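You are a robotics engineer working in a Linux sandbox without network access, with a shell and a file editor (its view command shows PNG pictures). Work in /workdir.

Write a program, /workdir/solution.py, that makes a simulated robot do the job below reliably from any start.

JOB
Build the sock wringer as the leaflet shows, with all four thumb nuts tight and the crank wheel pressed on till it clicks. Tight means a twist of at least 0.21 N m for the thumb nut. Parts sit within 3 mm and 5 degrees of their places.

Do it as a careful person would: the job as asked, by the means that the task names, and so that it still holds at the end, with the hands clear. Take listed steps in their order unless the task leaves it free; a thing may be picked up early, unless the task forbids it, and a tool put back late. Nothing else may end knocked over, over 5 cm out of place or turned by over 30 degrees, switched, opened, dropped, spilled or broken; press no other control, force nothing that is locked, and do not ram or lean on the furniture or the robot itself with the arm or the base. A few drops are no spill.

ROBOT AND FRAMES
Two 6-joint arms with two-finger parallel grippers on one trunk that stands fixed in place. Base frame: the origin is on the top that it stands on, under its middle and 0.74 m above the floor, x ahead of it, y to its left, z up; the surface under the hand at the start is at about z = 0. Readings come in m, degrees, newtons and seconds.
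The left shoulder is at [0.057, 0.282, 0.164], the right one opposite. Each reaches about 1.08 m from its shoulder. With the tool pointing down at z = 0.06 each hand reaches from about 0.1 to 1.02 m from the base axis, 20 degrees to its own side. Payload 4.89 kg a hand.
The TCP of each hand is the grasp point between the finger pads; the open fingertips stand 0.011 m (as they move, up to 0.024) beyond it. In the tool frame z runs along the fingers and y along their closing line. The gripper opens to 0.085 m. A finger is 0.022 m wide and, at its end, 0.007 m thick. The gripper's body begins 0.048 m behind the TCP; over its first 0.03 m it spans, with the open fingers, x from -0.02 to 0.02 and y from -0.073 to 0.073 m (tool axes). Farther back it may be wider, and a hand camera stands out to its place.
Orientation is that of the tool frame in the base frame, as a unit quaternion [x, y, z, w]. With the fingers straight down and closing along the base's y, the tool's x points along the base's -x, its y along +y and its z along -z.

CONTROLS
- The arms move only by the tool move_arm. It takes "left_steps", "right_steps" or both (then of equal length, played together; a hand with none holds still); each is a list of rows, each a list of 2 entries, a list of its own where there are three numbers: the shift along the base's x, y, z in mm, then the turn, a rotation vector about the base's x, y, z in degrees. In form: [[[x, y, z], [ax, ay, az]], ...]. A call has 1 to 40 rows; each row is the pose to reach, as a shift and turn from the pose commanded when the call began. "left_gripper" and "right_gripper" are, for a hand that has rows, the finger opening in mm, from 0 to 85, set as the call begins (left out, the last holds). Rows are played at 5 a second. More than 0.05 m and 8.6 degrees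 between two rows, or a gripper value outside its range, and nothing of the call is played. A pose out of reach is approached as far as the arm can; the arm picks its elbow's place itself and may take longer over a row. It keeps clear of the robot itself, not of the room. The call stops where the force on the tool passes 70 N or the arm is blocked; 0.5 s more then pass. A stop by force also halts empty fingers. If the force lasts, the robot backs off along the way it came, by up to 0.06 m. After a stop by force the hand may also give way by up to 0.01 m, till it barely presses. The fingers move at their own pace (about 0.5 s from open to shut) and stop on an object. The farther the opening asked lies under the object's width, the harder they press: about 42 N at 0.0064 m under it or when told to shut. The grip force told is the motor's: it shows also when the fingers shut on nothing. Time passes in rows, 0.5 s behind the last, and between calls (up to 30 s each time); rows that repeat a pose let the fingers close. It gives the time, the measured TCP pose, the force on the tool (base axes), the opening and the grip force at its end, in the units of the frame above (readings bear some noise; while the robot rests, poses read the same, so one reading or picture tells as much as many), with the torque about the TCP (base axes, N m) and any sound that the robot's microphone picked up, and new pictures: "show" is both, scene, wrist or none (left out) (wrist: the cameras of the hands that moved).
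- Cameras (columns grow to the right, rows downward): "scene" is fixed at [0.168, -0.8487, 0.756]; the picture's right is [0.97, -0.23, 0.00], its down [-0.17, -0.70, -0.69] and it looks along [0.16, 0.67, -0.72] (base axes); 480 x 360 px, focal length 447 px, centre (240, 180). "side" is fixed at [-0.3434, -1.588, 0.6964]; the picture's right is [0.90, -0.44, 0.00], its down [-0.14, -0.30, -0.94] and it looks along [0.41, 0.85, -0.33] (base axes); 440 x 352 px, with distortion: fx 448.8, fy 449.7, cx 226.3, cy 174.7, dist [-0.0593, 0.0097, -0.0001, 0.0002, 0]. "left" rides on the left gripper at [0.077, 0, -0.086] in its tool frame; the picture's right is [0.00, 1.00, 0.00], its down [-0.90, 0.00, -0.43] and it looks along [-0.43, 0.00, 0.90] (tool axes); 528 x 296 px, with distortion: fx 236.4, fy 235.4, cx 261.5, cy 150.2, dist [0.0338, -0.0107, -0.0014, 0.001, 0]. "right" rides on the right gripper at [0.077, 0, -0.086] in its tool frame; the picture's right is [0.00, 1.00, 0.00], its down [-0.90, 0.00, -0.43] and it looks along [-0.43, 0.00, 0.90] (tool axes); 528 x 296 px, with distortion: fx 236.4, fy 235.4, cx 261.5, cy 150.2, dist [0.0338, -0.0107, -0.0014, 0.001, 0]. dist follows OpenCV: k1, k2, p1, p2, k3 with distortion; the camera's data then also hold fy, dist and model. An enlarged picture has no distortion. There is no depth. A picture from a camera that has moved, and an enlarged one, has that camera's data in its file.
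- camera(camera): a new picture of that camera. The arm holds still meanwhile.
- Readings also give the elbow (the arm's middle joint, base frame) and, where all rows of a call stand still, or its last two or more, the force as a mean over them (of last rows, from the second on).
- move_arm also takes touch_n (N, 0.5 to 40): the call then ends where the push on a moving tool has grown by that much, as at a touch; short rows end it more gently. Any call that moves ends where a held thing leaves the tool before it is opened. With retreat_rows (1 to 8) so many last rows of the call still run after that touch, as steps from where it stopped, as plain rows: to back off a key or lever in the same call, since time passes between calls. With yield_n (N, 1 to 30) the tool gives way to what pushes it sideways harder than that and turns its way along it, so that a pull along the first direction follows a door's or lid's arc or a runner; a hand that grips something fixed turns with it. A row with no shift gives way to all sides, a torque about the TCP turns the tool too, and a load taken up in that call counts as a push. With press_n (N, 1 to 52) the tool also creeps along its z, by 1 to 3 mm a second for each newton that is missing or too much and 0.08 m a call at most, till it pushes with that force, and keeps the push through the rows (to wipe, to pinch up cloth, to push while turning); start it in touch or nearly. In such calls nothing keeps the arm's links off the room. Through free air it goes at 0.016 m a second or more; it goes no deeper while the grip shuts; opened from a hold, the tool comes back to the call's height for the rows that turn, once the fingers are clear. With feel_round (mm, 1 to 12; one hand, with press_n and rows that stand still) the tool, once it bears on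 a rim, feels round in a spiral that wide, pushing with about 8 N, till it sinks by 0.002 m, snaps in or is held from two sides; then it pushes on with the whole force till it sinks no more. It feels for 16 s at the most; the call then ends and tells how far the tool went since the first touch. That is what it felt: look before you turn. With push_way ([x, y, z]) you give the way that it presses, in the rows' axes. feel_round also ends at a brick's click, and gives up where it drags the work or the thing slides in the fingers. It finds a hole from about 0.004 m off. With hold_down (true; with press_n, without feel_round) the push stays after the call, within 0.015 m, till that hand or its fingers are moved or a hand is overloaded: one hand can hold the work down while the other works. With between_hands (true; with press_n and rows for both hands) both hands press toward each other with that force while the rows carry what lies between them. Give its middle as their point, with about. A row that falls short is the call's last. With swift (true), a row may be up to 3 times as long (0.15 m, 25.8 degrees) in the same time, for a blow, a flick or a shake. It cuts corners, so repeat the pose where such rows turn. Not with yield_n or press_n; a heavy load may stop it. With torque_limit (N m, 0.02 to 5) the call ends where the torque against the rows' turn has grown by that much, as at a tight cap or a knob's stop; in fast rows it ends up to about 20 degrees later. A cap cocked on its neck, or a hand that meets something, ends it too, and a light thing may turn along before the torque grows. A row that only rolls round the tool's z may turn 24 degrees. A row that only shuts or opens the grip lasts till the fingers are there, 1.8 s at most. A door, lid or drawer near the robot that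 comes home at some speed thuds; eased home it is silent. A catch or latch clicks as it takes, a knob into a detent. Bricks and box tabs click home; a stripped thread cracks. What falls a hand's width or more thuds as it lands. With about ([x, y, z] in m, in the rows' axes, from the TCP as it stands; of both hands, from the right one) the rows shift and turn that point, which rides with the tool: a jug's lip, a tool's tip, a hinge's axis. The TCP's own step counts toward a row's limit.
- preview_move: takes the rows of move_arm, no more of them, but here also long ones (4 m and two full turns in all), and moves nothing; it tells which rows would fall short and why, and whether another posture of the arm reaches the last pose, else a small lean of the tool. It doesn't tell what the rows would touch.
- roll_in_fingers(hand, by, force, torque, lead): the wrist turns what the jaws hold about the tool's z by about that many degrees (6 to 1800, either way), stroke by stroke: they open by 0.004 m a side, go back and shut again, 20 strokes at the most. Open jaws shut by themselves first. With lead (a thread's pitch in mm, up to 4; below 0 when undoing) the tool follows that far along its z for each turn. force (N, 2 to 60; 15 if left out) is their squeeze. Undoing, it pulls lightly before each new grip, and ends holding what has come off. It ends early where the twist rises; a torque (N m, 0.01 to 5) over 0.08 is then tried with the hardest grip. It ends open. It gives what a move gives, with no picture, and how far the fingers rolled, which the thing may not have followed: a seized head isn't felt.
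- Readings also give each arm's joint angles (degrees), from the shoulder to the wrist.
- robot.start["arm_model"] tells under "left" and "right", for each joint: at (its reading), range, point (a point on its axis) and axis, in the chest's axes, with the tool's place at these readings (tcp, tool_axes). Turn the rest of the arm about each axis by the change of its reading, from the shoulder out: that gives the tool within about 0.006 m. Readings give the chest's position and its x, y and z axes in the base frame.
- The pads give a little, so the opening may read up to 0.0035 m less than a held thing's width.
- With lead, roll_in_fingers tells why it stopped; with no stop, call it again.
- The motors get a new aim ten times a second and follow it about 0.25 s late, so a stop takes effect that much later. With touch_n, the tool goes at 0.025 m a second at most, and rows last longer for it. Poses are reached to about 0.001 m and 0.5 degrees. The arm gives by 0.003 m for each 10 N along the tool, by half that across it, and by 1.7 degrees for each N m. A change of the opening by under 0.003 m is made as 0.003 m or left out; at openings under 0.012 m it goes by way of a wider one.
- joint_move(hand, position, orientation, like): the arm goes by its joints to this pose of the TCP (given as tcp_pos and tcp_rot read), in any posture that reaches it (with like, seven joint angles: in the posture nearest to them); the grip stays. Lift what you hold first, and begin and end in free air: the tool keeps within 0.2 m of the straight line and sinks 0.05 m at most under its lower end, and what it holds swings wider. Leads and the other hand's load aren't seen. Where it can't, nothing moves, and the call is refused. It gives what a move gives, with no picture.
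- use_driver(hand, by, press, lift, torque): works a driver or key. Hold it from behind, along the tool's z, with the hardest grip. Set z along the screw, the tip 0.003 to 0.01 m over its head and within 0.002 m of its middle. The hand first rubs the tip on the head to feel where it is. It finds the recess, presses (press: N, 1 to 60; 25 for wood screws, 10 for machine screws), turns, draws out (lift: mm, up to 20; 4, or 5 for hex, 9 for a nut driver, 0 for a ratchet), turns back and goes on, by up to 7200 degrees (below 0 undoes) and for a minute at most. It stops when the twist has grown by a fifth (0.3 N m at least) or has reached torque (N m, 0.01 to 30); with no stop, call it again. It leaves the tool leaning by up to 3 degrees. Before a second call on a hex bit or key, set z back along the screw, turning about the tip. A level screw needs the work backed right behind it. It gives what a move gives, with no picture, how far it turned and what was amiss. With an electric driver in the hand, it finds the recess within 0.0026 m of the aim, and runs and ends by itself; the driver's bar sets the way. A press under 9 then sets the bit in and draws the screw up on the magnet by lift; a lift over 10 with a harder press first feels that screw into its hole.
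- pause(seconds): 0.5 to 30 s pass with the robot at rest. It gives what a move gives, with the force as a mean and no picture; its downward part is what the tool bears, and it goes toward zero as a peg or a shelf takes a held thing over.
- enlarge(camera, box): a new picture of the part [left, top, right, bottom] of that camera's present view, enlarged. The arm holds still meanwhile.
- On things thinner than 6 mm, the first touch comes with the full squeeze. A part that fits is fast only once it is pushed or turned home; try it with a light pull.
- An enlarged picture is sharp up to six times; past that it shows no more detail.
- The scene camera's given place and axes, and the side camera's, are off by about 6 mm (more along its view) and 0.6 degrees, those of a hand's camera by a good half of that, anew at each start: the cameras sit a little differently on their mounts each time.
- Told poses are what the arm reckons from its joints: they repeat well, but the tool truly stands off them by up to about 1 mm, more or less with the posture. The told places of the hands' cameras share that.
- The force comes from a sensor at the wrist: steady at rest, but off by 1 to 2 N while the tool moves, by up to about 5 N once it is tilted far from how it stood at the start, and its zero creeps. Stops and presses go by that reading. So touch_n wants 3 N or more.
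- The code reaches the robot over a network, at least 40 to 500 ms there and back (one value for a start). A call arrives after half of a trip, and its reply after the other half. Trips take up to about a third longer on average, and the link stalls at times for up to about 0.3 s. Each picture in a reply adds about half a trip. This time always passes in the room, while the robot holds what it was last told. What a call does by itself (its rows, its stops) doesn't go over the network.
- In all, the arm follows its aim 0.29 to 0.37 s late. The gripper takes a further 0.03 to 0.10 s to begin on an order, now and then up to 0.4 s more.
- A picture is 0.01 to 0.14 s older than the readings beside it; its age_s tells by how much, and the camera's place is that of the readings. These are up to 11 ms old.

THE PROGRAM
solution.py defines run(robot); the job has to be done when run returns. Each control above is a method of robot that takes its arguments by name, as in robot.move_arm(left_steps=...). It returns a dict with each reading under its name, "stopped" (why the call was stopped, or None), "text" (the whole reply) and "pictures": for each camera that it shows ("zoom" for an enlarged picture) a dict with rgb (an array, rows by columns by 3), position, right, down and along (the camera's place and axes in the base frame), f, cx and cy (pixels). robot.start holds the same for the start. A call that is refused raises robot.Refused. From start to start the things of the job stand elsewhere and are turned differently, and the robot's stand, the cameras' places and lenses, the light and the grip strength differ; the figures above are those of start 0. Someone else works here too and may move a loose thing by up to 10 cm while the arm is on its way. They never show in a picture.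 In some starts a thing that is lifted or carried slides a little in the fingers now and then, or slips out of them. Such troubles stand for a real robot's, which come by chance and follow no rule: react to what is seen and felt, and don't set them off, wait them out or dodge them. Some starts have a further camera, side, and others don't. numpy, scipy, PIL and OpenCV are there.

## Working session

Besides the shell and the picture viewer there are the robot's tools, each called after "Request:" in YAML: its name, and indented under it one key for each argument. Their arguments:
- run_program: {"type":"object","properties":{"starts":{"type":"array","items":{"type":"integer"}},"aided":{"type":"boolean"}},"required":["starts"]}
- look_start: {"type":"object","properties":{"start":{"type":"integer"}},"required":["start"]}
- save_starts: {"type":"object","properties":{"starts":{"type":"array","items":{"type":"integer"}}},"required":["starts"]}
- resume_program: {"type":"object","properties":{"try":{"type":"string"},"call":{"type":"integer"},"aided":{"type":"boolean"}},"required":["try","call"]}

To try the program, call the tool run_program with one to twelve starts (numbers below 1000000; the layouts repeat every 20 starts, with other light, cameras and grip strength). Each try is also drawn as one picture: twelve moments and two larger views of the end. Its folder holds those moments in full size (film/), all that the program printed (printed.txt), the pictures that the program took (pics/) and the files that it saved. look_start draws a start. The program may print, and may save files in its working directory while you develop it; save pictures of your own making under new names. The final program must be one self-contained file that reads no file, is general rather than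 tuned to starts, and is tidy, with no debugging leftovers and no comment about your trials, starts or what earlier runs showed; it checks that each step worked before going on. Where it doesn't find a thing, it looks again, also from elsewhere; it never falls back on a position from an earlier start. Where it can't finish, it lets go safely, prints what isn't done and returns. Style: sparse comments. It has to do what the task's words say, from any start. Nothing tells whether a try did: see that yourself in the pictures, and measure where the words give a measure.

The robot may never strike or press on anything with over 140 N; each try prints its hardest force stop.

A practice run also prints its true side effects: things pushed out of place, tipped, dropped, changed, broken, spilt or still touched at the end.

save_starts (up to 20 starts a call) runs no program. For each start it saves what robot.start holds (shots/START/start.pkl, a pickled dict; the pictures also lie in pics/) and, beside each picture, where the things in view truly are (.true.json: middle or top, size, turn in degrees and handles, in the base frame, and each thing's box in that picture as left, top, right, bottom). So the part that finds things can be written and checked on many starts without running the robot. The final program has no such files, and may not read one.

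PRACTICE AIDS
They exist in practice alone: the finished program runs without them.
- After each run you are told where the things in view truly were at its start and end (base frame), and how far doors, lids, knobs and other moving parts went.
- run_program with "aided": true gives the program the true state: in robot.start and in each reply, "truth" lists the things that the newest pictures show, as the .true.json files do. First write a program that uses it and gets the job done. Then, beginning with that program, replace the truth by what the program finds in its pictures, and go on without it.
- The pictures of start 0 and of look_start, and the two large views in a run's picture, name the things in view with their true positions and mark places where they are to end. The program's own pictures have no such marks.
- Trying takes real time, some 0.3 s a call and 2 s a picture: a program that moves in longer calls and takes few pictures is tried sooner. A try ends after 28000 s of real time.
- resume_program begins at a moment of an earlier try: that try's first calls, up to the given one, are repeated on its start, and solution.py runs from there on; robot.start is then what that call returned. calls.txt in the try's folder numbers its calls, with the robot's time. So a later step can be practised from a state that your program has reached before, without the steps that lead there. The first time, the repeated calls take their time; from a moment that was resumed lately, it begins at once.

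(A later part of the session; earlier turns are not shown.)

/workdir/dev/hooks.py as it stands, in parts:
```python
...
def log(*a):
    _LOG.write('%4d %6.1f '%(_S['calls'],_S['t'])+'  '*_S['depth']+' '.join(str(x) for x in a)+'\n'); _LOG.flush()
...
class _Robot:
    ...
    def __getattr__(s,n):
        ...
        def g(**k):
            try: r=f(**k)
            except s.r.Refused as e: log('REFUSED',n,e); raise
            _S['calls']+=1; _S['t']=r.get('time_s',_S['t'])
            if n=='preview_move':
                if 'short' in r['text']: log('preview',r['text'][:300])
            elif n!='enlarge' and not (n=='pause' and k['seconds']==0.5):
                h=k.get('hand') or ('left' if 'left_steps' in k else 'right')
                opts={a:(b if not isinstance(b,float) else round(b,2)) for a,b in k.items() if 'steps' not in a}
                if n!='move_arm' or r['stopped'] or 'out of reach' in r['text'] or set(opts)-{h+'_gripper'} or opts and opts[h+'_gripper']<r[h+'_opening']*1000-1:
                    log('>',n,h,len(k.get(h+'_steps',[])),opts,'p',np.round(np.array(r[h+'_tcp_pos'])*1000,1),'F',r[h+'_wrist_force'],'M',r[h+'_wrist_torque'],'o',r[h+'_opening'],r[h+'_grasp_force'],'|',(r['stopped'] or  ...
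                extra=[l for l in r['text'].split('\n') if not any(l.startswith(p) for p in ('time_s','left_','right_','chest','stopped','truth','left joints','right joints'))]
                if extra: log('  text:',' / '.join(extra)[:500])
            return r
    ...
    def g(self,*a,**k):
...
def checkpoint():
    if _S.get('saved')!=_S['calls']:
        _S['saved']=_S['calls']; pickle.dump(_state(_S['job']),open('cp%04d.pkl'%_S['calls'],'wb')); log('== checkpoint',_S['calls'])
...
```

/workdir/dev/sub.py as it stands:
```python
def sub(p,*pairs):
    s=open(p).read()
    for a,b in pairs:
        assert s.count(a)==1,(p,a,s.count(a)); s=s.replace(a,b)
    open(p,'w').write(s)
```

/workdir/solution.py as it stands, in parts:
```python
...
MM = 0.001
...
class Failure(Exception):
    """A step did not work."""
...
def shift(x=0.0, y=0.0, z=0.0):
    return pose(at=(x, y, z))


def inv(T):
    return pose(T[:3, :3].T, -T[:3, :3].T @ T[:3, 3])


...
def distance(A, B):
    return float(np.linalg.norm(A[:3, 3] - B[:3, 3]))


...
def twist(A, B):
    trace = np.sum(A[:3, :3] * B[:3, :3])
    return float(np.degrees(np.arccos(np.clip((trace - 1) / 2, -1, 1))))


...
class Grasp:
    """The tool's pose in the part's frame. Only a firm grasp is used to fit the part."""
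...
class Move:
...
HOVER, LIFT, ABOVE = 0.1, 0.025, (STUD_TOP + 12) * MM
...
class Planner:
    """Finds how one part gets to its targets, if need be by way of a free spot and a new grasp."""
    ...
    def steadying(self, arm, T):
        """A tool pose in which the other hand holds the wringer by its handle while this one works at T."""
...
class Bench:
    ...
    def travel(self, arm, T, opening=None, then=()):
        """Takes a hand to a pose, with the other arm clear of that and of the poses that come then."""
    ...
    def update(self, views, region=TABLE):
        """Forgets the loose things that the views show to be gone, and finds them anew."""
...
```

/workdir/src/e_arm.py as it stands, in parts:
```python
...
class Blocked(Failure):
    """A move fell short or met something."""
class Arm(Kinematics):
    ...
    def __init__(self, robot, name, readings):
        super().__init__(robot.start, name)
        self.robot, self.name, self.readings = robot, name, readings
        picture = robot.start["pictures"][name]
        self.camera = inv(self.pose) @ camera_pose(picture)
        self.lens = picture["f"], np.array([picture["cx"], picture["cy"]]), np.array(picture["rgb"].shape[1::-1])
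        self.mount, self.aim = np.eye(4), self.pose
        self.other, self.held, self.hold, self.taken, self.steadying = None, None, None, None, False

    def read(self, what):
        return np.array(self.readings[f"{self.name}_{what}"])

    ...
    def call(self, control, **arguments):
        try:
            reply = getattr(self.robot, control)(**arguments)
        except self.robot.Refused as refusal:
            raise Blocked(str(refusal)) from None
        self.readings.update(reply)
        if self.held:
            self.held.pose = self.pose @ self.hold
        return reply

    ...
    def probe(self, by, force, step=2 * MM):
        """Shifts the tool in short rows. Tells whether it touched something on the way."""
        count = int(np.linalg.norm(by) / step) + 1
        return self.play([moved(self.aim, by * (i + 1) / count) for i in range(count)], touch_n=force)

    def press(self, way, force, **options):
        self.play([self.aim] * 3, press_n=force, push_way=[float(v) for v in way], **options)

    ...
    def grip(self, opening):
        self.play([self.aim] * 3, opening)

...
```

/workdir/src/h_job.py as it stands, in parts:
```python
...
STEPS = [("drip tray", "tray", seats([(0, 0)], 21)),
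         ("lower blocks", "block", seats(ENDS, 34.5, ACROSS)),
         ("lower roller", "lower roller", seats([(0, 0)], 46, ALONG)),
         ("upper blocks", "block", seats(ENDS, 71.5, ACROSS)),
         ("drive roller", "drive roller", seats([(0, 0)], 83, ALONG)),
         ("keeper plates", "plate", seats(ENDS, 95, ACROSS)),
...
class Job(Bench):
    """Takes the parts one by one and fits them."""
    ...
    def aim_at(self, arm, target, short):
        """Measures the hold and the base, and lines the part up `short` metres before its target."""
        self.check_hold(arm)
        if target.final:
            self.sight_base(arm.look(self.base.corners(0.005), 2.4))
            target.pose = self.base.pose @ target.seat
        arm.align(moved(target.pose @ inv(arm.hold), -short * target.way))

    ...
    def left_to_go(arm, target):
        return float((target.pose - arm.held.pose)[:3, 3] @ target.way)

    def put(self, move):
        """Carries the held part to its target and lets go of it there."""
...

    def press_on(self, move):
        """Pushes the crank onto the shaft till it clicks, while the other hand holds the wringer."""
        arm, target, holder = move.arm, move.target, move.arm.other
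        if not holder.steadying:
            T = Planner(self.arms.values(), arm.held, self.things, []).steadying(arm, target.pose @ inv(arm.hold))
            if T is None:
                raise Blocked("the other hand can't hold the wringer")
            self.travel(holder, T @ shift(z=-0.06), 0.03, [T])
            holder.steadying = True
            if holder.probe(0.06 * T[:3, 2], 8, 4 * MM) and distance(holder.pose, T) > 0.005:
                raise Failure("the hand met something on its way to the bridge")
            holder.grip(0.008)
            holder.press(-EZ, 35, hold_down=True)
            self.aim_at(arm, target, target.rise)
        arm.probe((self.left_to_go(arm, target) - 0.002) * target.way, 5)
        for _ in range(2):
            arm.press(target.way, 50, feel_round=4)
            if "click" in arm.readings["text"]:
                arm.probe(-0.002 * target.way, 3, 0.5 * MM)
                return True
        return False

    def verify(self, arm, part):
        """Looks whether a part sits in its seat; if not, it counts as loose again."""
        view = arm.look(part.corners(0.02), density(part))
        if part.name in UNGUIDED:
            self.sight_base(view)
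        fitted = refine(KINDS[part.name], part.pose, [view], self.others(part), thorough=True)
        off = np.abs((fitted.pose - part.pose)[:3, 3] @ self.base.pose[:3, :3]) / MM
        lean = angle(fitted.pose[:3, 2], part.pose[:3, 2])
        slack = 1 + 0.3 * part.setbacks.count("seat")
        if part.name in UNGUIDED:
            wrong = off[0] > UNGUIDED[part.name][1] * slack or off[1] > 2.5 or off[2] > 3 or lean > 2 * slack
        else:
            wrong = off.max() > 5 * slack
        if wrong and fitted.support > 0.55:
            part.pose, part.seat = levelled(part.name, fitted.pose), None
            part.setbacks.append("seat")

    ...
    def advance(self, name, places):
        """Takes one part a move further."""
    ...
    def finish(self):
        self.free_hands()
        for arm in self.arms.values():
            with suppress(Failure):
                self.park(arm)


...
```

View /workdir/pics/a.png

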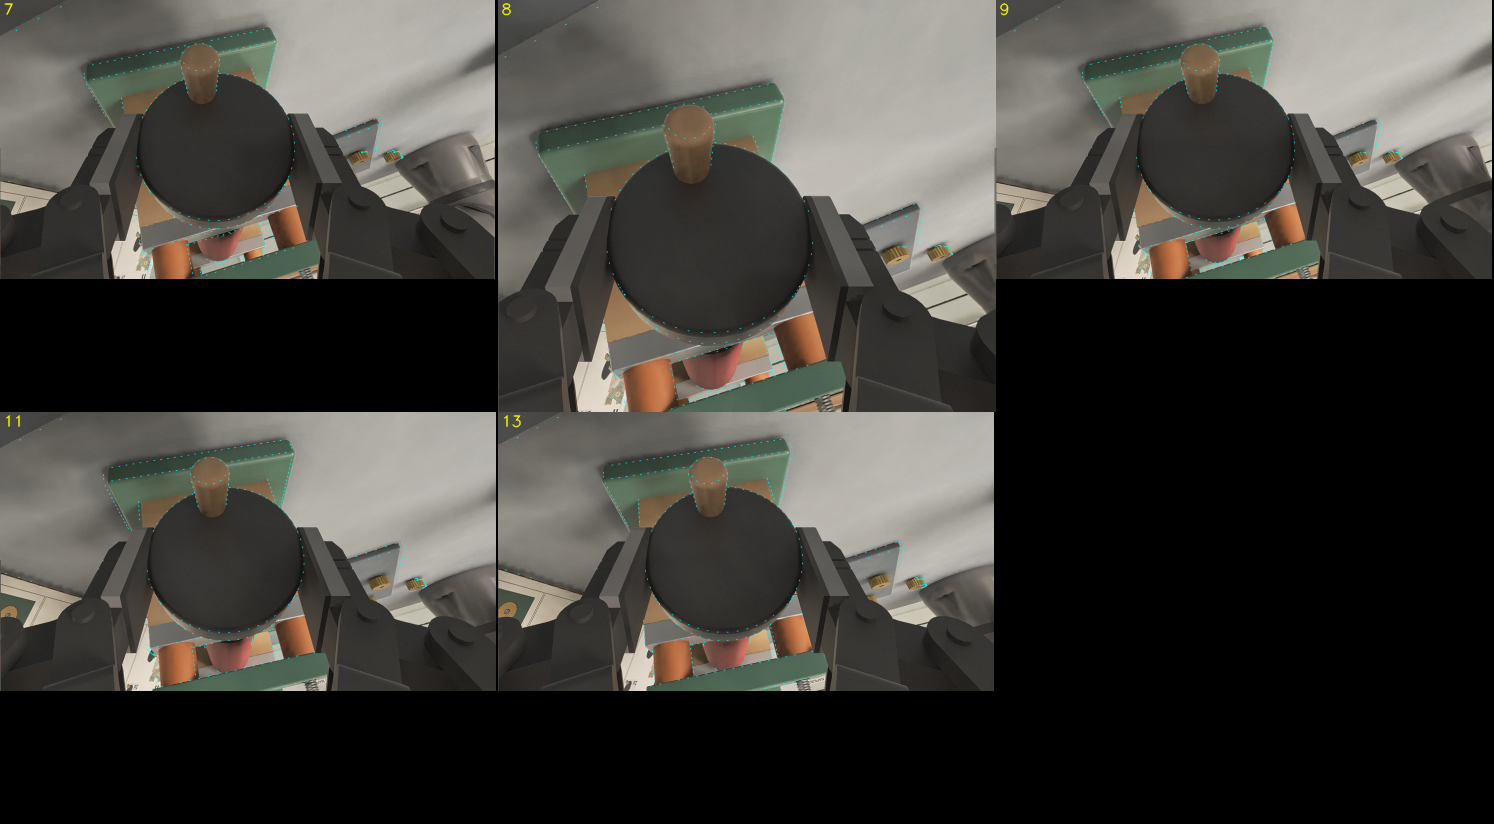

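```bash
cd /workdir && cat src/b_shapes.py
```

```text
# ---------------------------------------------------------------- models of the parts

class Shape:
    """Boxes and upright cylinders, with the edges that show in a picture. Built in mm."""

    def __init__(self, step):
        self.step = step
        self.boxes, self.drums, self.outlines = [], [], []
        self.rows, self.skin_rows = [], []

    def line(self, a, b, n1, n2=None, weight=1.0, fillet=0.0):
        a, b = np.array(a, float), np.array(b, float)
        count = max(2, round(np.linalg.norm(b - a) / self.step))
        n2 = n1 if n2 is None else n2
        for t in (np.arange(count) + 0.5) / count:
            self.rows.append([*(a + t * (b - a)) * MM, *unit(b - a), *n1, *n2, weight, fillet * MM])

    def ring(self, centre, radius, face, wall=True, weight=1.0, fillet=0.0):
        count = max(14, round(2 * np.pi * radius / self.step))
        for a in np.arange(count) * 2 * np.pi / count:
            out = np.array([np.cos(a), np.sin(a), 0])
            self.rows.append([*(centre + radius * out) * MM, *np.cross(EZ, out), *face * EZ,
                              *(out if wall else face * EZ), weight, fillet * MM])

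    def box(self, centre, size, edges=True, skin=True, fillet=0.0):
        centre, half = np.array(centre, float), np.array(size, float) / 2
        self.boxes.append((centre * MM, half * MM))
        axes = np.eye(3)
        for i, j, k in ((0, 1, 2), (1, 2, 0), (2, 0, 1)):
            for s, t in itertools.product((-1, 1), repeat=2):
                mid = centre + s * half * axes[j] + t * half * axes[k]
                if edges:
                    run = (half[i] - fillet) * axes[i]
                    self.line(mid - run, mid + run, s * axes[j], t * axes[k], fillet=fillet)
            if skin:
                for s, u, v in itertools.product((-1, 1), self.spread(half[j]), self.spread(half[k])):
                    point = centre + s * half * axes[i] + u * axes[j] + v * axes[k]
                    self.skin_rows.append([*point * MM, *s * axes[i]])

    def drum(self, x, y, z0, z1, radius, rims=(True, True), skin=True, sides=True, fillet=0.0):
        self.drums.append((np.array([x, y, (z0 + z1) / 2]) * MM, radius * MM, (z1 - z0) / 2 * MM))
        for z, face, drawn in ((z0, -1, rims[0]), (z1, 1, rims[1])):
            if drawn:
                self.ring(np.array([x, y, z]), radius, face, fillet=fillet)
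        if sides:
            self.outline(x, y, z0 + fillet, z1 - fillet, radius, radius)
        if skin:
            for a in np.radians(np.arange(0, 360, 30)):
                out = np.array([np.cos(a), np.sin(a), 0])
                for z in self.spread((z1 - z0) / 2):
                    self.skin_rows.append([*([x, y, (z0 + z1) / 2 + z] + radius * out) * MM, *out])
                for (z, face), r in itertools.product(((z0, -1), (z1, 1)), (0.6, 0.8)):
                    self.skin_rows.append([*([x, y, z] + r * radius * out) * MM, *face * EZ])

    def outline(self, x, y, z0, z1, r0, r1, weight=1.0):
        count = max(2, round((z1 - z0) / self.step))
        for t in (np.arange(count) + 0.5) / count:
            self.outlines.append([x * MM, y * MM, (z0 + t * (z1 - z0)) * MM, (r0 + t * (r1 - r0)) * MM,
                                  (r1 - r0) / (z1 - z0), weight])

    def holes(self, places, heights, radius, weight=1.0):
        for (x, y), (z, face) in itertools.product(places, zip(heights, (-1, 1))):
            self.ring(np.array([x, y, z]), radius, face, wall=False, weight=weight)

    def spread(self, half):
        count = max(2, round(half / self.step))
        return ((np.arange(count) + 0.5) / count * 2 - 1) * half

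    def done(self, spacing=3 * MM):
        self.rows = np.array(self.rows).reshape(-1, 14)
        self.outlines = np.array(self.outlines).reshape(-1, 6)
        skin = np.array(self.skin_rows).reshape(-1, 6)
        self.skin, self.skin_normals = skin[:, :3], skin[:, 3:]
        cloud = []
        for centre, half in self.boxes:
            grid = np.stack(np.meshgrid(*[np.linspace(-h, h, int(2 * h / spacing) + 2) for h in half]), -1)
            grid = grid.reshape(-1, 3)
            cloud.append(centre + grid[(np.abs(grid) > half - 1e-6).any(1)])
        for centre, radius, half in self.drums:
            heights = np.linspace(-half, half, int(2 * half / spacing) + 2)
            radii = np.linspace(0, radius, int(radius / spacing) + 2)[:-1]
            for r, z in [(radius, z) for z in heights] + list(itertools.product(radii, (-half, half))):
                a = np.linspace(0, 2 * np.pi, int(2 * np.pi * r / spacing) + 2, endpoint=False)
                cloud.append(centre + np.column_stack([r * np.cos(a), r * np.sin(a), np.full(len(a), z)]))
        self.cloud = np.vstack(cloud)
        self.reach = np.linalg.norm(self.cloud, axis=1).max()
        self.low, self.high = self.cloud.min(0), self.cloud.max(0)
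        return self

    def depth(self, points):
        """Signed distance of points (own frame) from the surface."""
        best = np.full(points.shape[:-1], np.inf)
        x, y, z = np.moveaxis(points, -1, 0)
        for centre, half in self.boxes:
            a, b, c = np.abs(x - centre[0]) - half[0], np.abs(y - centre[1]) - half[1], np.abs(z - centre[2]) - half[2]
            outside = np.sqrt(np.maximum(a, 0) ** 2 + np.maximum(b, 0) ** 2 + np.maximum(c, 0) ** 2)
            best = np.minimum(best, outside + np.minimum(np.maximum(np.maximum(a, b), c), 0))
        for centre, radius, half in self.drums:
            a, b = np.hypot(x - centre[0], y - centre[1]) - radius, np.abs(z - centre[2]) - half
            best = np.minimum(best, np.hypot(np.maximum(a, 0), np.maximum(b, 0)) + np.minimum(np.maximum(a, b), 0))
        return best

    def hides(self, points, eye, grow):
        """Which points (own frame) are hidden from the eye by this shape, grown by a margin."""
        ray = eye - points
        ray = np.where(np.abs(ray) < 1e-9, 1e-9, ray)
        hidden = np.zeros(len(points), bool)
        for centre, half in self.boxes:
            a, b = (centre - half - grow - points) / ray, (centre + half + grow - points) / ray
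            hidden |= np.maximum(np.minimum(a, b).max(1), 0) < np.minimum(np.maximum(a, b).min(1), 1)
        for centre, radius, half in self.drums:
            p = points - centre
            qa = ray[:, 0] ** 2 + ray[:, 1] ** 2
            mid = -(p[:, 0] * ray[:, 0] + p[:, 1] * ray[:, 1]) / qa
            square = mid ** 2 - (p[:, 0] ** 2 + p[:, 1] ** 2 - (radius + grow) ** 2) / qa
            root = np.sqrt(np.maximum(square, 0))
            a, b = (-half - grow - p[:, 2]) / ray[:, 2], (half + grow - p[:, 2]) / ray[:, 2]
            near = np.maximum(np.maximum(np.minimum(a, b), mid - root), 0)
            hidden |= near < np.minimum(np.minimum(np.maximum(a, b), mid + root), 1)
        return hidden

    def edges(self, eye):
        """Points, tangents and weights of the edges seen from the eye."""
        rows = self.rows
        sight = unit(eye - rows[:, :3])
        f1, f2 = np.sum(sight * rows[:, 6:9], 1), np.sum(sight * rows[:, 9:12], 1)
        outer = np.minimum(f1, f2) < 0.06
        # An inner edge right beside the outline can't be told from it.
        seen = (np.maximum(f1, f2) > 0.06) & (outer | (np.minimum(f1, f2) > 0.1))
        points, weights = rows[:, :3], rows[:, 12]
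        if rows[:, 13].any():
            both = rows[:, 6:9] + rows[:, 9:12]
            out = unit(np.cross(rows[:, 3:6], sight))
            out *= np.sign(np.sum(out * both, 1))[:, None]
            points = points + rows[:, 13:] * (np.where(outer[:, None], out, unit(both)) - both)
            weights = weights * np.where(outer | (rows[:, 13] < 0.6 * MM), 1, 0.15)
        found = [np.column_stack([points, rows[:, 3:6], weights, rows[:, :3]])[seen]]
        lines = self.outlines
        if len(lines):
            away = eye - lines[:, :3]
            span = np.hypot(away[:, 0], away[:, 1])
            ratio = (lines[:, 3] + lines[:, 4] * away[:, 2]) / np.maximum(span, 1e-9)
            seen = (np.abs(ratio) < 0.9) & (span > 0.2 * np.abs(away[:, 2]))
            for side in (-1, 1):
                a = np.arctan2(away[:, 1], away[:, 0]) + side * np.arccos(np.clip(ratio, -1, 1))
                out = np.column_stack([np.cos(a), np.sin(a), 0 * a])
                points = lines[:, :3] + lines[:, 3:4] * out
                found.append(np.column_stack([points, unit(EZ + lines[:, 4:5] * out), lines[:, 5], points])[seen])
        found = np.vstack(found)
        if len(self.boxes) + len(self.drums) > 1:
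            found = found[~self.hides(found[:, 7:], eye, -0.3 * MM)]
        return found[:, :3], found[:, 3:6], found[:, 6]


class Group:
    """Several shapes, each with its pose, that are fitted as one."""

    def __init__(self, members):
        self.members = members

    def edges(self, eye):
        found = []
        for shape, T in self.members:
            points, tangents, weights = shape.edges(apply(inv(T), eye))
            rows = np.column_stack([apply(T, points), tangents @ T[:3, :3].T, weights])
            for other, U in self.members:
                if U is not T:
                    rows = rows[~other.hides(apply(inv(U), rows[:, :3]), apply(inv(U), eye), 0.4 * MM)]
            found.append(rows)
        found = np.vstack(found)
        return found[:, :3], found[:, 3:6], found[:, 6]


STUD_X, STUD_Y, STUD_TOP, LEDGE, DECK, BOARD, HANDLE_FOOT = 80, 29, 139, 125, 16, 8, 126


def make_base():
    s = Shape(4)
    s.box((0, 0, 10), (220, 110, 12), fillet=3.4)
    for x, y in itertools.product((-STUD_X, STUD_X), (-STUD_Y, STUD_Y)):
        s.drum(x, y, 0, STUD_TOP, 3, rims=(False, False), skin=False, sides=False)
        s.outline(x, y, DECK + 5, LEDGE - 2, 3, 3)
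    for x, y in itertools.product((-49, 49), (-31, 31)):
        s.box((x, y, DECK + 2), (20, 3, 4), edges=False, skin=False)
    return s.done()


def make_block():
    s = Shape(3)
    top, notch, mouth = 18.5, 4.6, 6.5
    s.box((0, 0, -5.5), (80, 18, 26), edges=False)
    for side in (-1, 1):
        s.box((side * 23, 0, 0), (34, 18, 37), edges=False)
        for face in (-1, 1):
            y, out = face * 9, face * EY
            s.line((side * mouth, y, top), (side * 40, y, top), out, EZ)
            s.line((side * 40, y, -top), (side * 40, y, top), out, side * EX)
            s.line((side * 40, -9, face * top), (side * 40, 9, face * top), face * EZ, side * EX)
            s.line((0, y, -top), (side * 40, y, -top), out, -EZ)
            s.line((side * notch, y, top - 6.4), (side * notch, y, top - 2), out)
            for a, b in ((0, 45), (45, 90)):
                s.line(*[(side * notch * np.sin(t), y, top - 6.4 - notch * np.cos(t)) for t in np.radians([a, b])], out)
        s.line((side * mouth, -9, top), (side * mouth, 9, top), EZ, weight=0.5)
    s.holes([(-STUD_Y, 0), (STUD_Y, 0)], (-top, top), 3.5)
    return s.done()


def make_plate():
    s = Shape(3)
    s.box((0, 0, 0), (80, 18, 10), fillet=0.58)
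    s.holes([(-STUD_Y, 0), (STUD_Y, 0)], (-5, 5), 3.8)
    return s.done()


def make_spring():
    s = Shape(2)
    s.drum(0, 0, -8, 8, 8.9)
    s.holes([(0, 0)], (-8, 8), 3.55)
    return s.done()


def make_nut():
    s = Shape(2)
    s.drum(0, 0, -2.5, 7.5, 13.6)
    s.drum(0, 0, -7.5, -2.5, 7, rims=(True, False), skin=False)
    s.holes([(0, 0)], (-7.5, 7.5), 3.25, weight=3)
    return s.done()


def make_roller(driven):
    s = Shape(4)
    end = 107 if driven else 91
    s.drum(0, 0, -69, 69, 17.9, fillet=1.8)
    s.drum(0, 0, -91, end, 4, rims=(False, False), skin=False, sides=False)
    s.outline(0, 0, -89, end - 2, 3.8, 3.8, 0.5)
    for z, face in ((-91, -1), (end, 1)):
        s.ring(np.array([0, 0, z]), 3.8, face, weight=0.5, fillet=1.5)
    if driven:
        s.drum(0, 0, 91.5, 94.5, 7, skin=False)
    return s.done()


def make_bridge():
    s = Shape(4)
    for side in (-1, 1):
        s.box((side * STUD_X, 0, 0), (18, 80, 10))
        for face in (-1, 1):
            s.line((-71, side * 11, face * 5), (71, side * 11, face * 5), side * EY, face * EZ)
    s.box((0, 0, 0), (150, 22, 10), edges=False)
    s.box((0, 0, 9), (100, 16, 16), fillet=2)
    s.holes(list(itertools.product((-STUD_X, STUD_X), (-STUD_Y, STUD_Y))), (-5, 5), 3.6)
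    return s.done()


def make_tray():
    s = Shape(4)
    s.box((0, 0, 0), (128, 56, 10), edges=False)
    for side, face in itertools.product((-1, 1), repeat=2):
        s.line((-57, side * 28, face * 5), (57, side * 28, face * 5), side * EY, face * EZ, fillet=0.8)
        s.line((side * 64, -21, face * 5), (side * 64, 21, face * 5), side * EX, face * EZ, fillet=0.8)
    return s.done()


def make_crank():
    s = Shape(3)
    s.drum(0, 0, -6, 6, 26.9, fillet=1.3)
    s.drum(0, 0, -18, -6, 10, rims=(True, False), skin=False)
    s.drum(18, 0, 6, 28.3, 5.3, rims=(False, False), skin=False, sides=False)
    s.outline(18, 0, 7, 25, 5.2, 6.3, 2)
    s.ring(np.array([18, 0, 28.3]), 6.3, 1, weight=2, fillet=3)
    return s.done()


def make_board(length, width):
    s = Shape(12)
    s.box((0, 0, 0), (length, width, BOARD))
    return s.done(0.05)


def make_leaflet():
    s = Shape(12)
    s.box((0, 0, 0), (2, 420, 297))
    s.done(0.05)
    s.boxes.append((np.array([0.06, 0, -0.06]), np.array([0.06, 0.21, 0.1])))
    return s


@dataclass
class Kind:
    """A kind of thing. Its tint is a middle and a spread (see View.tints); its rests are the
    ways it can lie: axis and degrees of tilt, and the span of headings that look different."""
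    shape: Shape
    count: int
    tint: tuple
    rests: list
    round: bool = False


GREEN = ((-0.28, -0.17, -0.3), (0.19, 0.13, 1.5))
SLATE = ((-0.02, 0.03, -0.4), (0.07, 0.07, 0.5))
KINDS = {
    "leaflet": Kind(make_leaflet(), 1, ((0.05, -0.07, 0.6), (0.12, 0.12, 0.55)), [(EY, 30, 20)]),
    "base": Kind(make_base(), 1, GREEN, [(EX, 0, 180)]),
    "parts board": Kind(make_board(300, 250), 1, SLATE, [(EX, 0, 180)]),
    "roller board": Kind(make_board(320, 250), 1, SLATE, [(EX, 0, 180)]),
    "drive roller": Kind(make_roller(True), 1, ((0.7, -0.09, -0.5), (0.35, 0.16, 1.5)), [(EY, 90, 360)], True),
    "lower roller": Kind(make_roller(False), 1, ((0.11, -0.2, 0.1), (0.09, 0.11, 1.2)), [(EY, 90, 180)], True),
    "bridge": Kind(make_bridge(), 1, GREEN, [(EX, 0, 180)]),
    "tray": Kind(make_tray(), 1, ((0.04, -0.04, 0.6), (0.09, 0.09, 0.55)), [(EX, 0, 180)]),
    "block": Kind(make_block(), 4, ((0.26, -0.35, 0), (0.16, 0.15, 2)), [(EX, 0, 180), (EX, 90, 360)]),
    "crank": Kind(make_crank(), 1, ((0.01, 0, -0.8), (0.09, 0.09, 0.75)), [(EX, 0, 360), (EY, 36, 360)]),
    "nut": Kind(make_nut(), 4, ((0.17, -0.6, 0), (0.2, 0.33, 2)), [(EY, 0, 1), (EY, 40, 360)], True),
    "spring": Kind(make_spring(), 4, ((0.6, -0.53, -0.3), (0.27, 0.25, 2)),
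                   [(EY, 0, 1), (EY, 30, 360), (EY, 90, 180)], True),
    "plate": Kind(make_plate(), 2, ((0.03, -0.02, 0.3), (0.13, 0.13, 1.2)), [(EX, 0, 180)]),
}
SHAPES = {name: kind.shape for name, kind in KINDS.items()}
BOARDS = ("roller board", "parts board")
FIXTURES = ("leaflet", "base", *BOARDS)
```

```bash
cd /workdir && cat src/f_plan.py; ls pics | head -100
```

```text
# ---------------------------------------------------------------- planning

@dataclass(eq=False)
class Thing:
    name: str
    pose: np.ndarray
    seat: np.ndarray = None
    refused: list = field(default_factory=list)
    setbacks: list = field(default_factory=list)

    @property
    def shape(self):
        return SHAPES[self.name]

    @property
    def loose(self):
        return self.seat is None and self.name not in FIXTURES

    def corners(self, margin=0.0):
        box = itertools.product(*zip(self.shape.low - margin, self.shape.high + margin))
        return apply(self.pose, list(box))


class Obstacles:
    """Gaps to the table and to the things on it."""

    def __init__(self, things):
        slabs = [t for t in things if t.name == "leaflet" or t.name in BOARDS]
        self.slabs = [(t.shape, inv(t.pose), 0.006 * (t.name == "leaflet")) for t in slabs]
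        self.cloud = np.vstack([[(0, 0, -1)]] + [apply(t.pose, t.shape.cloud) for t in things if t not in slabs])
        self.tree = cKDTree(self.cloud)

    def gap(self, shape, T, limit=0.02):
        cloud = apply(T, shape.cloud)
        gap = min(limit, cloud[:, 2].min())
        for slab, back, margin in self.slabs:
            if margin or gap + BOARD * MM > cloud[:, 2].min():
                gap = min(gap, slab.depth(apply(back, cloud)).min() - margin)
        near = self.cloud[self.cloud[:, 2] > cloud[:, 2].min() - limit]
        near = apply(inv(T), near)
        near = near[((near > shape.low - limit) & (near < shape.high + limit)).all(1)]
        return min(gap, shape.depth(near).min()) if len(near) else gap

    def clear_of(self, links):
        """Whether the arm, from the elbow to the wrist, keeps off everything."""
        links = links[3:7]
        t = np.linspace(0, 1, 7)[:, None, None]
        points = links[:, :3] * (1 - t) + links[:, 3:6] * t
        gap = np.minimum(self.tree.query(points, distance_upper_bound=0.1)[0], points[..., 2])
        for slab, back, _ in self.slabs:
            gap = np.minimum(gap, slab.depth(apply(back, points)))
        return (gap - links[:, 6]).min() > 0.015


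@dataclass(eq=False)
class Grasp:
    """The tool's pose in the part's frame. Only a firm grasp is used to fit the part."""
    pose: np.ndarray
    width: float
    cost: float
    firm: bool


def grasp_family(centre, closing, width, approach, tilts, depths, cost, firm=False):
    """Grasps whose fingertips reach past `centre` by one of the depths (mm), the first preferred."""
    for degrees, (rank, depth), flip in itertools.product(tilts, enumerate(depths), (1, -1)):
        z = turn(closing, degrees)[:3, :3] @ approach
        at = np.array(centre) * MM + z * (depth * MM - fingertip(width * MM))
        yield Grasp(frame(flip * closing, z, at), width * MM, cost + 0.25 * rank, firm)


@functools.cache
def grasps(name):
    around = range(0, 360, 15)
    radial = [turn(EZ, a)[:3, 1] for a in np.arange(0, 180, 3.75 if "roller" in name else 15)]
    if name == "block":
        families = [((0, 0, 18.5), EY, 18, -EZ, [0], (20, 13, 10), 0, True), ((0, 0, 0), EX, 80, -EZ, around, (6, 1), 1)]
        families += [((x, 0, 0), closing, width, -np.cross(EX, closing), around, (6, 1), 0.6 + abs(x) / 50)
                     for x in (0, -22, 22) for closing, width in ((EY, 18), (EZ, 37))]
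    elif name == "plate":
        families = [((0, 0, 0), EY, 18, -EZ, (0, 180), (3, 1), 0, True), ((0, 0, 0), EX, 80, -EZ, (0, 180), (3, 1), 0.2, True),
                    ((0, 0, 0), EX, 80, -EZ, around, (2, -2), 1), ((0, 0, 0), EZ, 10, EY, around, (5, 1), 1)]
        families += [((x, 0, 0), EY, 18, -EZ, around, (2.5, -1), 1) for x in (-25, 25)]
    elif name == "spring":
        families = [((0, 0, 0), closing, 18, -EZ, around, (5, 1), 0, True) for closing in radial]
        families += [((0, 0, 0), EZ, 16, EX, around, (5,), 1)]
    elif name == "nut":
        families = [((0, 0, 2.5), closing, 27.6, -EZ, around, (6, 2.5), 0, True) for closing in radial]
    elif name == "crank":
        families = [((0, 0, 0), closing, 54, -EZ, around, (8, 4), 0, True) for closing in radial]
    elif name == "tray":
        families = [((x, 0, 0), EY, 56, -EZ, (0, -15, 15), (3, 1, -0.5), abs(x) / 40, True) for x in (0, -20, 20, -40, 40)]
    elif name == "bridge":
        families = [((x, 0, 17), EY, 16, -EZ, (0, -15, 15), (10, 7), abs(x) / 30, True) for x in (0, -20, 20)]
    else:
        tilts = [side + lean for side in (0, 180) for lean in (0, 12, -12, 24, -24)]
        families = [((0, 0, 0), closing, 36, np.cross(closing, EZ), tilts, (10, 6), 0, True) for closing in radial]
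    return [grasp for family in families for grasp in grasp_family(*family)]


def levelled(name, T):
    """The same pose, with a round part turned about its axis till its y is level."""
    if not KINDS[name].round:
        return T
    axis = T[:3, 2]
    return frame(np.cross(EZ, axis) if abs(axis[2]) < 0.998 else EY, axis, T[:3, 3])


@functools.cache
def likenesses(name):
    """The turns that leave a part looking the same."""
    step = 7.5 if "roller" in name else 15 if KINDS[name].round else 360 if name == "crank" else 180
    spins = [turn(EZ, a) for a in np.arange(0, 360, step)]
    flips = (0, 180) if name in ("plate", "spring", "lower roller") else (0,)
    return [spin @ turn(EX, flip) for spin in spins for flip in flips]


@dataclass
class Target:
    """Where a part is put: it comes in along `way`, from `rise` metres before. A seat is in the base's frame."""
    pose: np.ndarray
    way: np.ndarray
    rise: float
    seat: np.ndarray = None
    cost: float = 0.0
    lean: float = 50.0
    upright: bool = False

    @property
    def final(self):
        return self.seat is not None


@dataclass
class Move:
    arm: Arm
    grasp: Grasp
    opening: float
    lift: float
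    target: Target
    drop: float
    release: float
    cost: float


HOVER, LIFT, ABOVE = 0.1, 0.025, (STUD_TOP + 12) * MM


def crowding(gap):
    return 0.3 * max(0.0, 4 - gap / MM) ** 1.5 if gap > 0.9 * MM else np.inf


def openings(width):
    return [(min(85, round(width / MM) + extra), cost) for extra, cost in ((12, 0), (6, 0.5))][:1 + (width < 0.075)]


def remembered(method):
    """Keeps a planner's results; poses count as equal when they are within rounding."""
    @functools.wraps(method)
    def lookup(self, *arguments):
        key = method.__name__, *[(a.round(5) + 0.0).tobytes() if isinstance(a, np.ndarray) else a for a in arguments]
        if key not in self.memory:
            self.memory[key] = method(self, *arguments)
        return self.memory[key]
    return lookup


class Planner:
    """Finds how one part gets to its targets, if need be by way of a free spot and a new grasp."""

    def __init__(self, arms, part, things, goals):
        self.arms, self.part, self.goals = arms, part, goals
        self.obstacles = Obstacles([t for t in things if t is not part])
        self.base = next(t for t in things if t.name == "base")
        self.memory = {}

    @remembered
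    def lift(self, start):
        """How far the part goes straight up at first: from the base, till it is over the studs."""
        cloud = apply(inv(self.base.pose) @ start, self.part.shape.cloud)
        inside = (np.abs(cloud[:, :2]) < self.base.shape.high[:2] - 0.008).all(1).any()
        return max(LIFT, inside * (ABOVE - cloud[:, 2].min()))

    @remembered
    def reach(self, arm, T):
        """The cost of an arm's posture at a tool pose."""
        q = arm.joints(T)
        if q is None or any(a is arm and distance(T, U) < 0.015 and twist(T, U) < 3 for a, U in self.part.refused):
            return np.inf
        links = arm.links(q)
        cramp = max(0.0, -body_gap(links))
        if not (cramp < 0.028 and self.obstacles.clear_of(links)
                and any(clear_of_arm(links, arm.other.links(park)) for park in PARKS)):
            return np.inf
        strain = 0.02 * max(0, abs(q[5]) - 155) + 0.01 * max(0, q[2] - 140) + 0.01 * max(0, q[0] - 55)
        return strain + 0.001 * abs(q[5]) + 70 * cramp

    @remembered
    def sweep(self, T, opening, way, length):
        """The hand's least gap as it backs away from a pose against `way`."""
        gap = 1.0
        for back in np.linspace(0, length, int(length / 0.018) + 1 + (length > 0)):
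            gap = min(gap, self.obstacles.gap(hand_shape(opening), moved(T, -back * way), 0.005))
            if gap < 0:
                break
        return gap

    @remembered
    def fits_part(self, grasp_pose, opening):
        return hand_shape(opening).depth(apply(inv(grasp_pose), self.part.shape.cloud)).min() > 1.2 * MM

    @remembered
    def picking(self, arm, T, grasp, lift):
        """Cost and opening for taking the part at a tool pose."""
        cost = self.reach(arm, T)
        if cost < np.inf:
            cost += self.reach(arm, T @ shift(z=-HOVER)) + self.reach(arm, moved(T, lift * EZ))
        best = np.inf, 0
        if cost < np.inf:
            for opening, extra in openings(grasp.width):
                if extra + cost < best[0] and self.fits_part(grasp.pose, opening):
                    gap = self.sweep(T, opening, T[:3, 2], HOVER)
                    if gap > 0:
                        gap = min(gap, self.sweep(T, round(grasp.width / MM), -EZ, lift * (tilt(T) > 5)))
                    best = min(best, (cost + extra + crowding(gap + MM * (gap > 0.9 * MM)), opening))
        return best[0], best[1] * MM

    def putting(self, arm, T, width, target):
        """Cost, height of letting go and opening for putting the part down at a tool pose."""
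        best = np.inf, 0, 0
        for drop in (0, 0.004, 0.007, 0.01) if target.final and self.part.name == "plate" else (0,):
            U = moved(T, -drop * target.way)
            cost = 80 * drop + self.reach(arm, U)
            if cost < best[0]:
                cost += self.reach(arm, moved(T, -target.rise * target.way)) + self.reach(arm, U @ shift(z=-HOVER))
            if cost < best[0] and target.way[2] > -0.5 and self.steadying(arm, T) is None:
                break
            if cost < best[0]:
                gap = self.sweep(U, round(width / MM), target.way, target.rise)
                for opening, extra in openings(width) if gap > 0 else ():
                    least = min(gap, self.sweep(U, opening, U[:3, 2], 0.06))
                    best = min(best, (cost + 0.3 * extra + crowding(least + MM * (least > 0.9 * MM)), drop, opening))
        return best[0], best[1], best[2] * MM

    @remembered
    def steadying(self, arm, T):
        """A tool pose in which the other hand holds the wringer by its handle while this one works at T."""
        working = [arm.links(arm.joints(U)) for U in (T, T @ shift(z=-HOVER))]
        options = []
        for x, flip, lean in itertools.product((-30, 0, 30), (1, -1), (0, -15, 15)):
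            U = self.base.pose @ shift(x * MM, 0, (HANDLE_FOOT + 2) * MM) @ turn(EY, lean) @ frame(flip * EY, -EZ)
            poses = [U @ shift(z=-fingertip(0.016) - back) for back in (0, 0.06)]
            cost = sum(self.reach(arm.other, V) for V in poses) + abs(lean) / 10
            if cost < np.inf:
                room = min(gaps(arm.other.links(arm.other.joints(V))[2:], links).min() for V in poses for links in working)
                if room > 0.05:
                    options.append((cost - 10 * min(room, 0.1) + abs(x) / 100, poses[0]))
        return min(options, key=lambda option: option[0], default=(0, None))[1]

    def transfer(self, start, targets):
        """The cheapest move from a pose to one of the targets."""
        options = [g for g in grasps(self.part.name) if tilt(start @ g.pose) < 62]
        if not options or not targets:
            return None
        heights = np.array([t.pose[2, :3] for t in targets]) @ np.array([g.pose[:3, 2] for g in options]).T
        leans = np.degrees(np.arccos(np.clip(-heights, -1, 1)))
        first = np.array([tilt(start @ g.pose) for g in options])
        bounds = ((leans / 45) ** 2 + 0.01 * leans + (first / 45) ** 2 + 0.01 * first
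                  + [g.cost for g in options] + np.array([[t.cost] for t in targets]))
        bounds[leans > np.array([[t.lean] for t in targets])] = np.inf
        bounds[np.outer([t.final for t in targets], [not g.firm for g in options])] = np.inf
        best, least, lift = None, np.inf, self.lift(start)
        for index in np.argsort(bounds, axis=None, kind="stable"):
            i, j = np.unravel_index(index, bounds.shape)
            if bounds[i, j] >= 0.85 * least - 0.2:
                break
            target, grasp = targets[i], options[j]
            for arm in self.arms:
                cost, opening = self.picking(arm, start @ grasp.pose, grasp, lift)
                cost += bounds[i, j] + 0.001 * twist(start, target.pose) + 1.5 * self.part.setbacks.count(arm)
                cost += 5 * max(0.0, 0.02 - arm.side * start[1, 3])
                if cost < least and target.upright:
                    cost += 0.3 * self.onward(levelled(self.part.name, target.pose))
                if cost < least:
                    extra, drop, release = self.putting(arm, target.pose @ grasp.pose, grasp.width, target)
                    if cost + extra < least:
                        best, least = Move(arm, grasp, opening, lift, target, drop, release, cost + extra), cost + extra
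        return best

    @remembered
    def onward(self, start):
        move = self.transfer(start, self.goals)
        return move.cost if move else np.inf


def route(arm, goal, obstacles, other, opening=None):
    """Tool poses of a clear way to the joint angles `goal`, the other arm's links standing as given."""
    hand = hand_shape(round((arm.opening if opening is None else opening) / MM))

    def gap(T):
        return min(obstacles.gap(hand, T), obstacles.gap(arm.held.shape, T @ arm.hold) if arm.held else 1)

    def leg(a, b):
        path = []
        for t in np.linspace(0, 1, int(np.abs((b - a) / (3, 3, 3, 4, 4, 7)).max()) + 2)[1:]:
            q = a + t * (b - a)
            links, T = arm.links(q), arm.tool(q)
            near_start = np.abs(q - start).max() < 8
            if gap(T) < margin or not (near_start or body_gap(links) > cramp and clear_of_arm(links, other)
                                       and obstacles.clear_of(links)):
                return None
            path.append(T)
        return path

    def raised(q, height):
        T = arm.tool(q)
        up = arm.joints(placed(T, (*T[:2, 3], max(T[2, 3], height))))
        return q if up is None else up

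    start = arm.joints(arm.pose)
    start = arm.angles if start is None else start
    if gap(arm.tool(goal)) < MM:
        return None
    margin = min(0.017, gap(arm.tool(start)) - 2 * MM, 0.8 * gap(arm.tool(goal)))
    cramp = min(0.0, body_gap(arm.links(start)), body_gap(arm.links(goal))) - MM
    ways = [[]] + [[raised(start, z), raised(goal, z)] for z in (0.19, 0.24, 0.3, 0.38)]
    for z, swing in itertools.product((0, 0.25), (15, 40, -20)):
        over = np.array([swing, -5, 105, 100, 90, (start[5] + goal[5]) / 2])
        ways.append([raised(start, z), over, raised(goal, z)])
    for way in ways:
        stops, path = [start, *way, goal], []
        for a, b in zip(stops, stops[1:]):
            part = leg(a, b)
            if part is None:
                break
            path += part
        else:
            return path
    return None

a.png
b.png
d0.png
d1.png
d10.png
d11.png
d12.png
d13.png
d14.png
d15.png
d16.png
d17.png
d18.png
d19.png
d2.png
d3.png
d4.png
d5.png
d6.png
d7.png
d8.png
d9.png
leaf.png
leafa.png
leafb.png
m0.png
m1.png
```

```bash
cd /workdir && grep -rhi "text:" runs/*/log.txt | sed 's/^ *[0-9]* *[0-9.]* *//' | sed 's/[-0-9.]\+/N/g' | cut -c1-150 | sort | uniq -c | sort -rn | head -30; cat dev/config.py; cat dev/build.py
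```

```text
     82 text: left joints allow a turn about the tool's z of: [N, N] / head pan, tilt: [N, N]
     63 text: left joints allow a turn about the tool's z of: [N, N] / stopped in row N (left hand): the force on the tool changed by as much as was asked; th
     39 text: right joints allow a turn about the tool's z of: [N, N] / head pan, tilt: [N, N]
     20 text: right joints allow a turn about the tool's z of: [N, N] / stopped in row N (right hand): the force on the tool changed by as much as was asked; 
     14 text: left joints allow a turn about the tool's z of: [N, N] / the left tool went since the first touch: [N, N, N] / stopped in row N (left hand): it 
     12 text: left joints allow a turn about the tool's z of: [N, N] / the left tool went since the first touch: [N, N, N]
     11 text: stops so far: N, the hardest at N N
     10 text: fingers rolled: N / strokes: N
      6 text: the right tool went since the first touch: [N, N, N] / stops so far: N, the hardest at N N
      4 text: left joints allow a turn about the tool's z of: [N, N] / head pan, tilt: [N, N] / stopped in row N (left hand): the force on the tool changed by
      2 text: the left tool went since the first touch: [N, N, N]
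      2 text: right joints allow a turn about the tool's z of: [N, N] / the right upper arm leant on something, up to N N
      2 text: right joints allow a turn about the tool's z of: [N, N] / the right tool went since the first touch: [N, N, N] / stopped in row N (right hand): 
      2 text: right joints allow a turn about the tool's z of: [N, N] / head pan, tilt: [N, N] / stopped in row N (right hand): the force on the tool changed 
      1 text: left hand out of reach, approached as far as the arm can: row N (row N: joint N at its end (N is at the shoulder); short by N m and N degrees)
      1 text: fingers rolled: N / strokes: N / stopped: the twist at the wrist rose to the torque asked for
TRACE_IN=['advance','approach','take','put','screw','search','press_on','recover','put_back','verify']
TRACE_OUT=['choose','inspect','crank_effort']
CHECKPOINTS=['advance','finish']
"""build.py [final] | [resume=path] [extra=file]"""
import glob,sys
args=dict((a.split('=')+[1])[:2] for a in sys.argv[1:])
text='\n'.join(open(f).read() for f in sorted(glob.glob('/workdir/src/*.py')))
if 'final' not in args:
    if 'extra' in args: text+='\n'+open(args['extra']).read()
    text+='\nRESUME=%r\nQUICK=%r\n'%(args.get('resume'),'quick' in args)+open('/workdir/dev/config.py').read()+open('/workdir/dev/hooks.py').read()
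compile(text,'solution.py','exec')
open('/workdir/solution.py','w').write(text)
print(len(text.split('\n')),'lines')
```

View /workdir/pics/leaf.png

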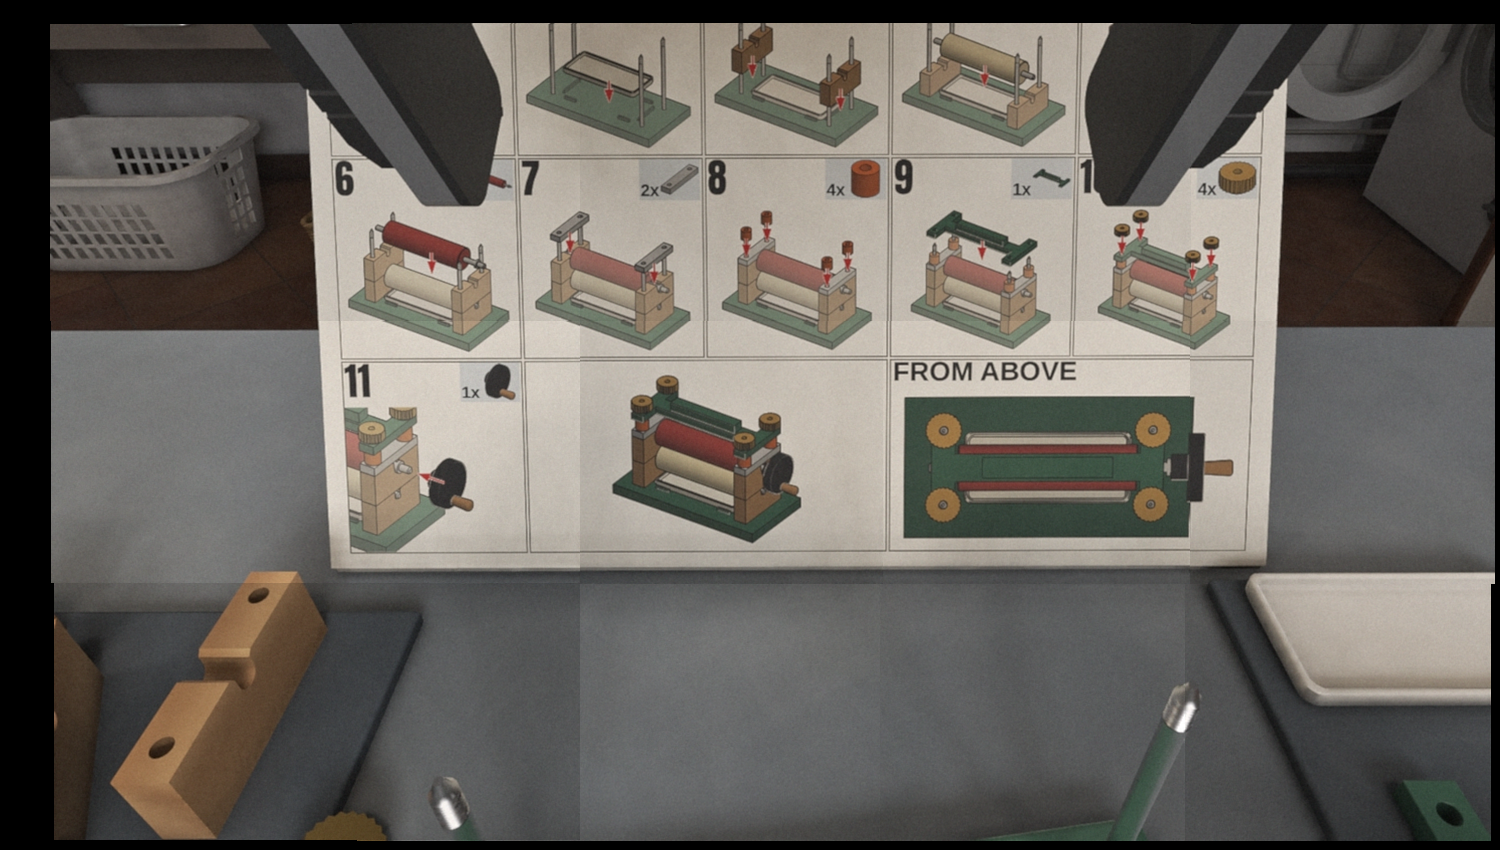

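```bash
cd /workdir && cat > /tmp/e.py <<'E'
import sys; sys.path.insert(0,'dev')
from sub import sub
s=open('src/h_job.py').read()
a=s.index('    def press_on(self, move):'); b=s.index('    def verify(self, arm, part):')
s=s[:a]+'''    def steady(self, holder, T):
        """Takes hold of the wringer by the bridge's handle."""
        if T is None:
            raise Blocked("the other hand can't hold the wringer")
        self.travel(holder, T @ shift(z=-0.06), 0.03, [T])
        holder.steadying = True
        if holder.probe(0.06 * T[:3, 2], 8, 4 * MM) and distance(holder.pose, T) > 0.005:
            raise Failure("the hand met something on its way to the bridge")
        holder.grip(0)

    def press_on(self, move):
        """Slips the crank onto the shaft and presses till it clicks, while the other hand holds the wringer."""
        arm, target = move.arm, move.target
        if not arm.other.steadying:
            planner = Planner(self.arms.values(), arm.held, self.things, [])
            self.steady(arm.other, planner.steadying(arm, target.pose @ inv(arm.hold)))
            self.aim_at(arm, target, target.rise)
        arm.clicked = False
        for _ in range(3):
            arm.probe((self.left_to_go(arm, target) + 0.002) * target.way, 6)
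            if self.left_to_go(arm, target) > 5 * MM:
                arm.press(target.way, 8, feel_round=4)
        for force in (20, 35, 52):
            if not arm.clicked and self.left_to_go(arm, target) < 5 * MM:
                arm.press(target.way, force)
        return arm.clicked

'''+s[b:]
open('src/h_job.py','w').write(s)
sub('src/e_arm.py',('''        self.other, self.held, self.hold, self.taken, self.steadying = None, None, None, None, False
''','''        self.other, self.held, self.hold, self.taken = None, None, None, None
        self.steadying, self.clicked = False, False
'''),('''        self.readings.update(reply)
''','''        self.readings.update(reply)
        self.clicked |= "click" in reply["text"]
'''))
sub('dev/hooks.py',("elif n!='enlarge' and not (n=='pause' and k['seconds']==0.5):","elif n!='enlarge' and not (n=='pause' and k['seconds']==0.5 and not r['stopped'] and 'sound' not in r['text']):"),
 ("                extra=[l for l","                if _S['job'] and any(a.steadying for a in _S['job'].arms.values()):\n                    o='left' if h=='right' else 'right'; log('   other p',np.round(np.array(r[o+'_tcp_pos'])*1000,1),'F',r[o+'_wrist_force'],'M',r[o+'_wrist_torque'],r[o+'_grasp_force'])\n                extra=[l for l"))
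E
python3 /tmp/e.py && cat > dev/x8.py <<'E'
_po=Job.press_on
def _po2(self,move):
    arm,target=move.arm,move.target
    ok=_po(self,move); log('pressed',ok,'left %.1f'%(self.left_to_go(arm,target)*1000),[k for k in arm.readings if not k.startswith(('left','right'))])
    def tr():
        r=arm.call('pause',seconds=1.0); 
        r=arm.call('camera',camera=arm.name)
        for t in r.get('truth',[]):
            if any(w in t['name'] for w in ('crank','drive','base')): log(t)
    tr()
    if ok:
        arm.press(target.way,52); log('left %.1f'%(self.left_to_go(arm,target)*1000)); tr()
        arm.press(target.way,52); log('left %.1f'%(self.left_to_go(arm,target)*1000)); tr()
    return ok
Job.press_on=_po2
def run(robot):
    job=Job(robot); arm=next(a for a in job.arms.values() if a.held); part=arm.held
    goals=job.goals('nut',STEPS[8][2]); tg=min(goals,key=lambda g:distance(g.pose,part.pose)+twist(g.pose,part.pose)/1e4)
    move=Move(arm,Grasp(inv(arm.hold),0.0276,0,True),0.04,LIFT,tg,0,0.04,0); arm.taken=(arm.pose,move)
    job.put(move); checkpoint()
    job.advance(*STEPS[9][1:])
    job.finish()
E
grep -n "RESUME=" runs/025_start8/solution.py; python3 dev/build.py quick resume=/workdir/runs/021_start8/cp0614.pkl extra=dev/x8.py
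```

```text
2030:RESUME='/workdir/runs/021_start8/cp0614.pkl'
2192 lines
```

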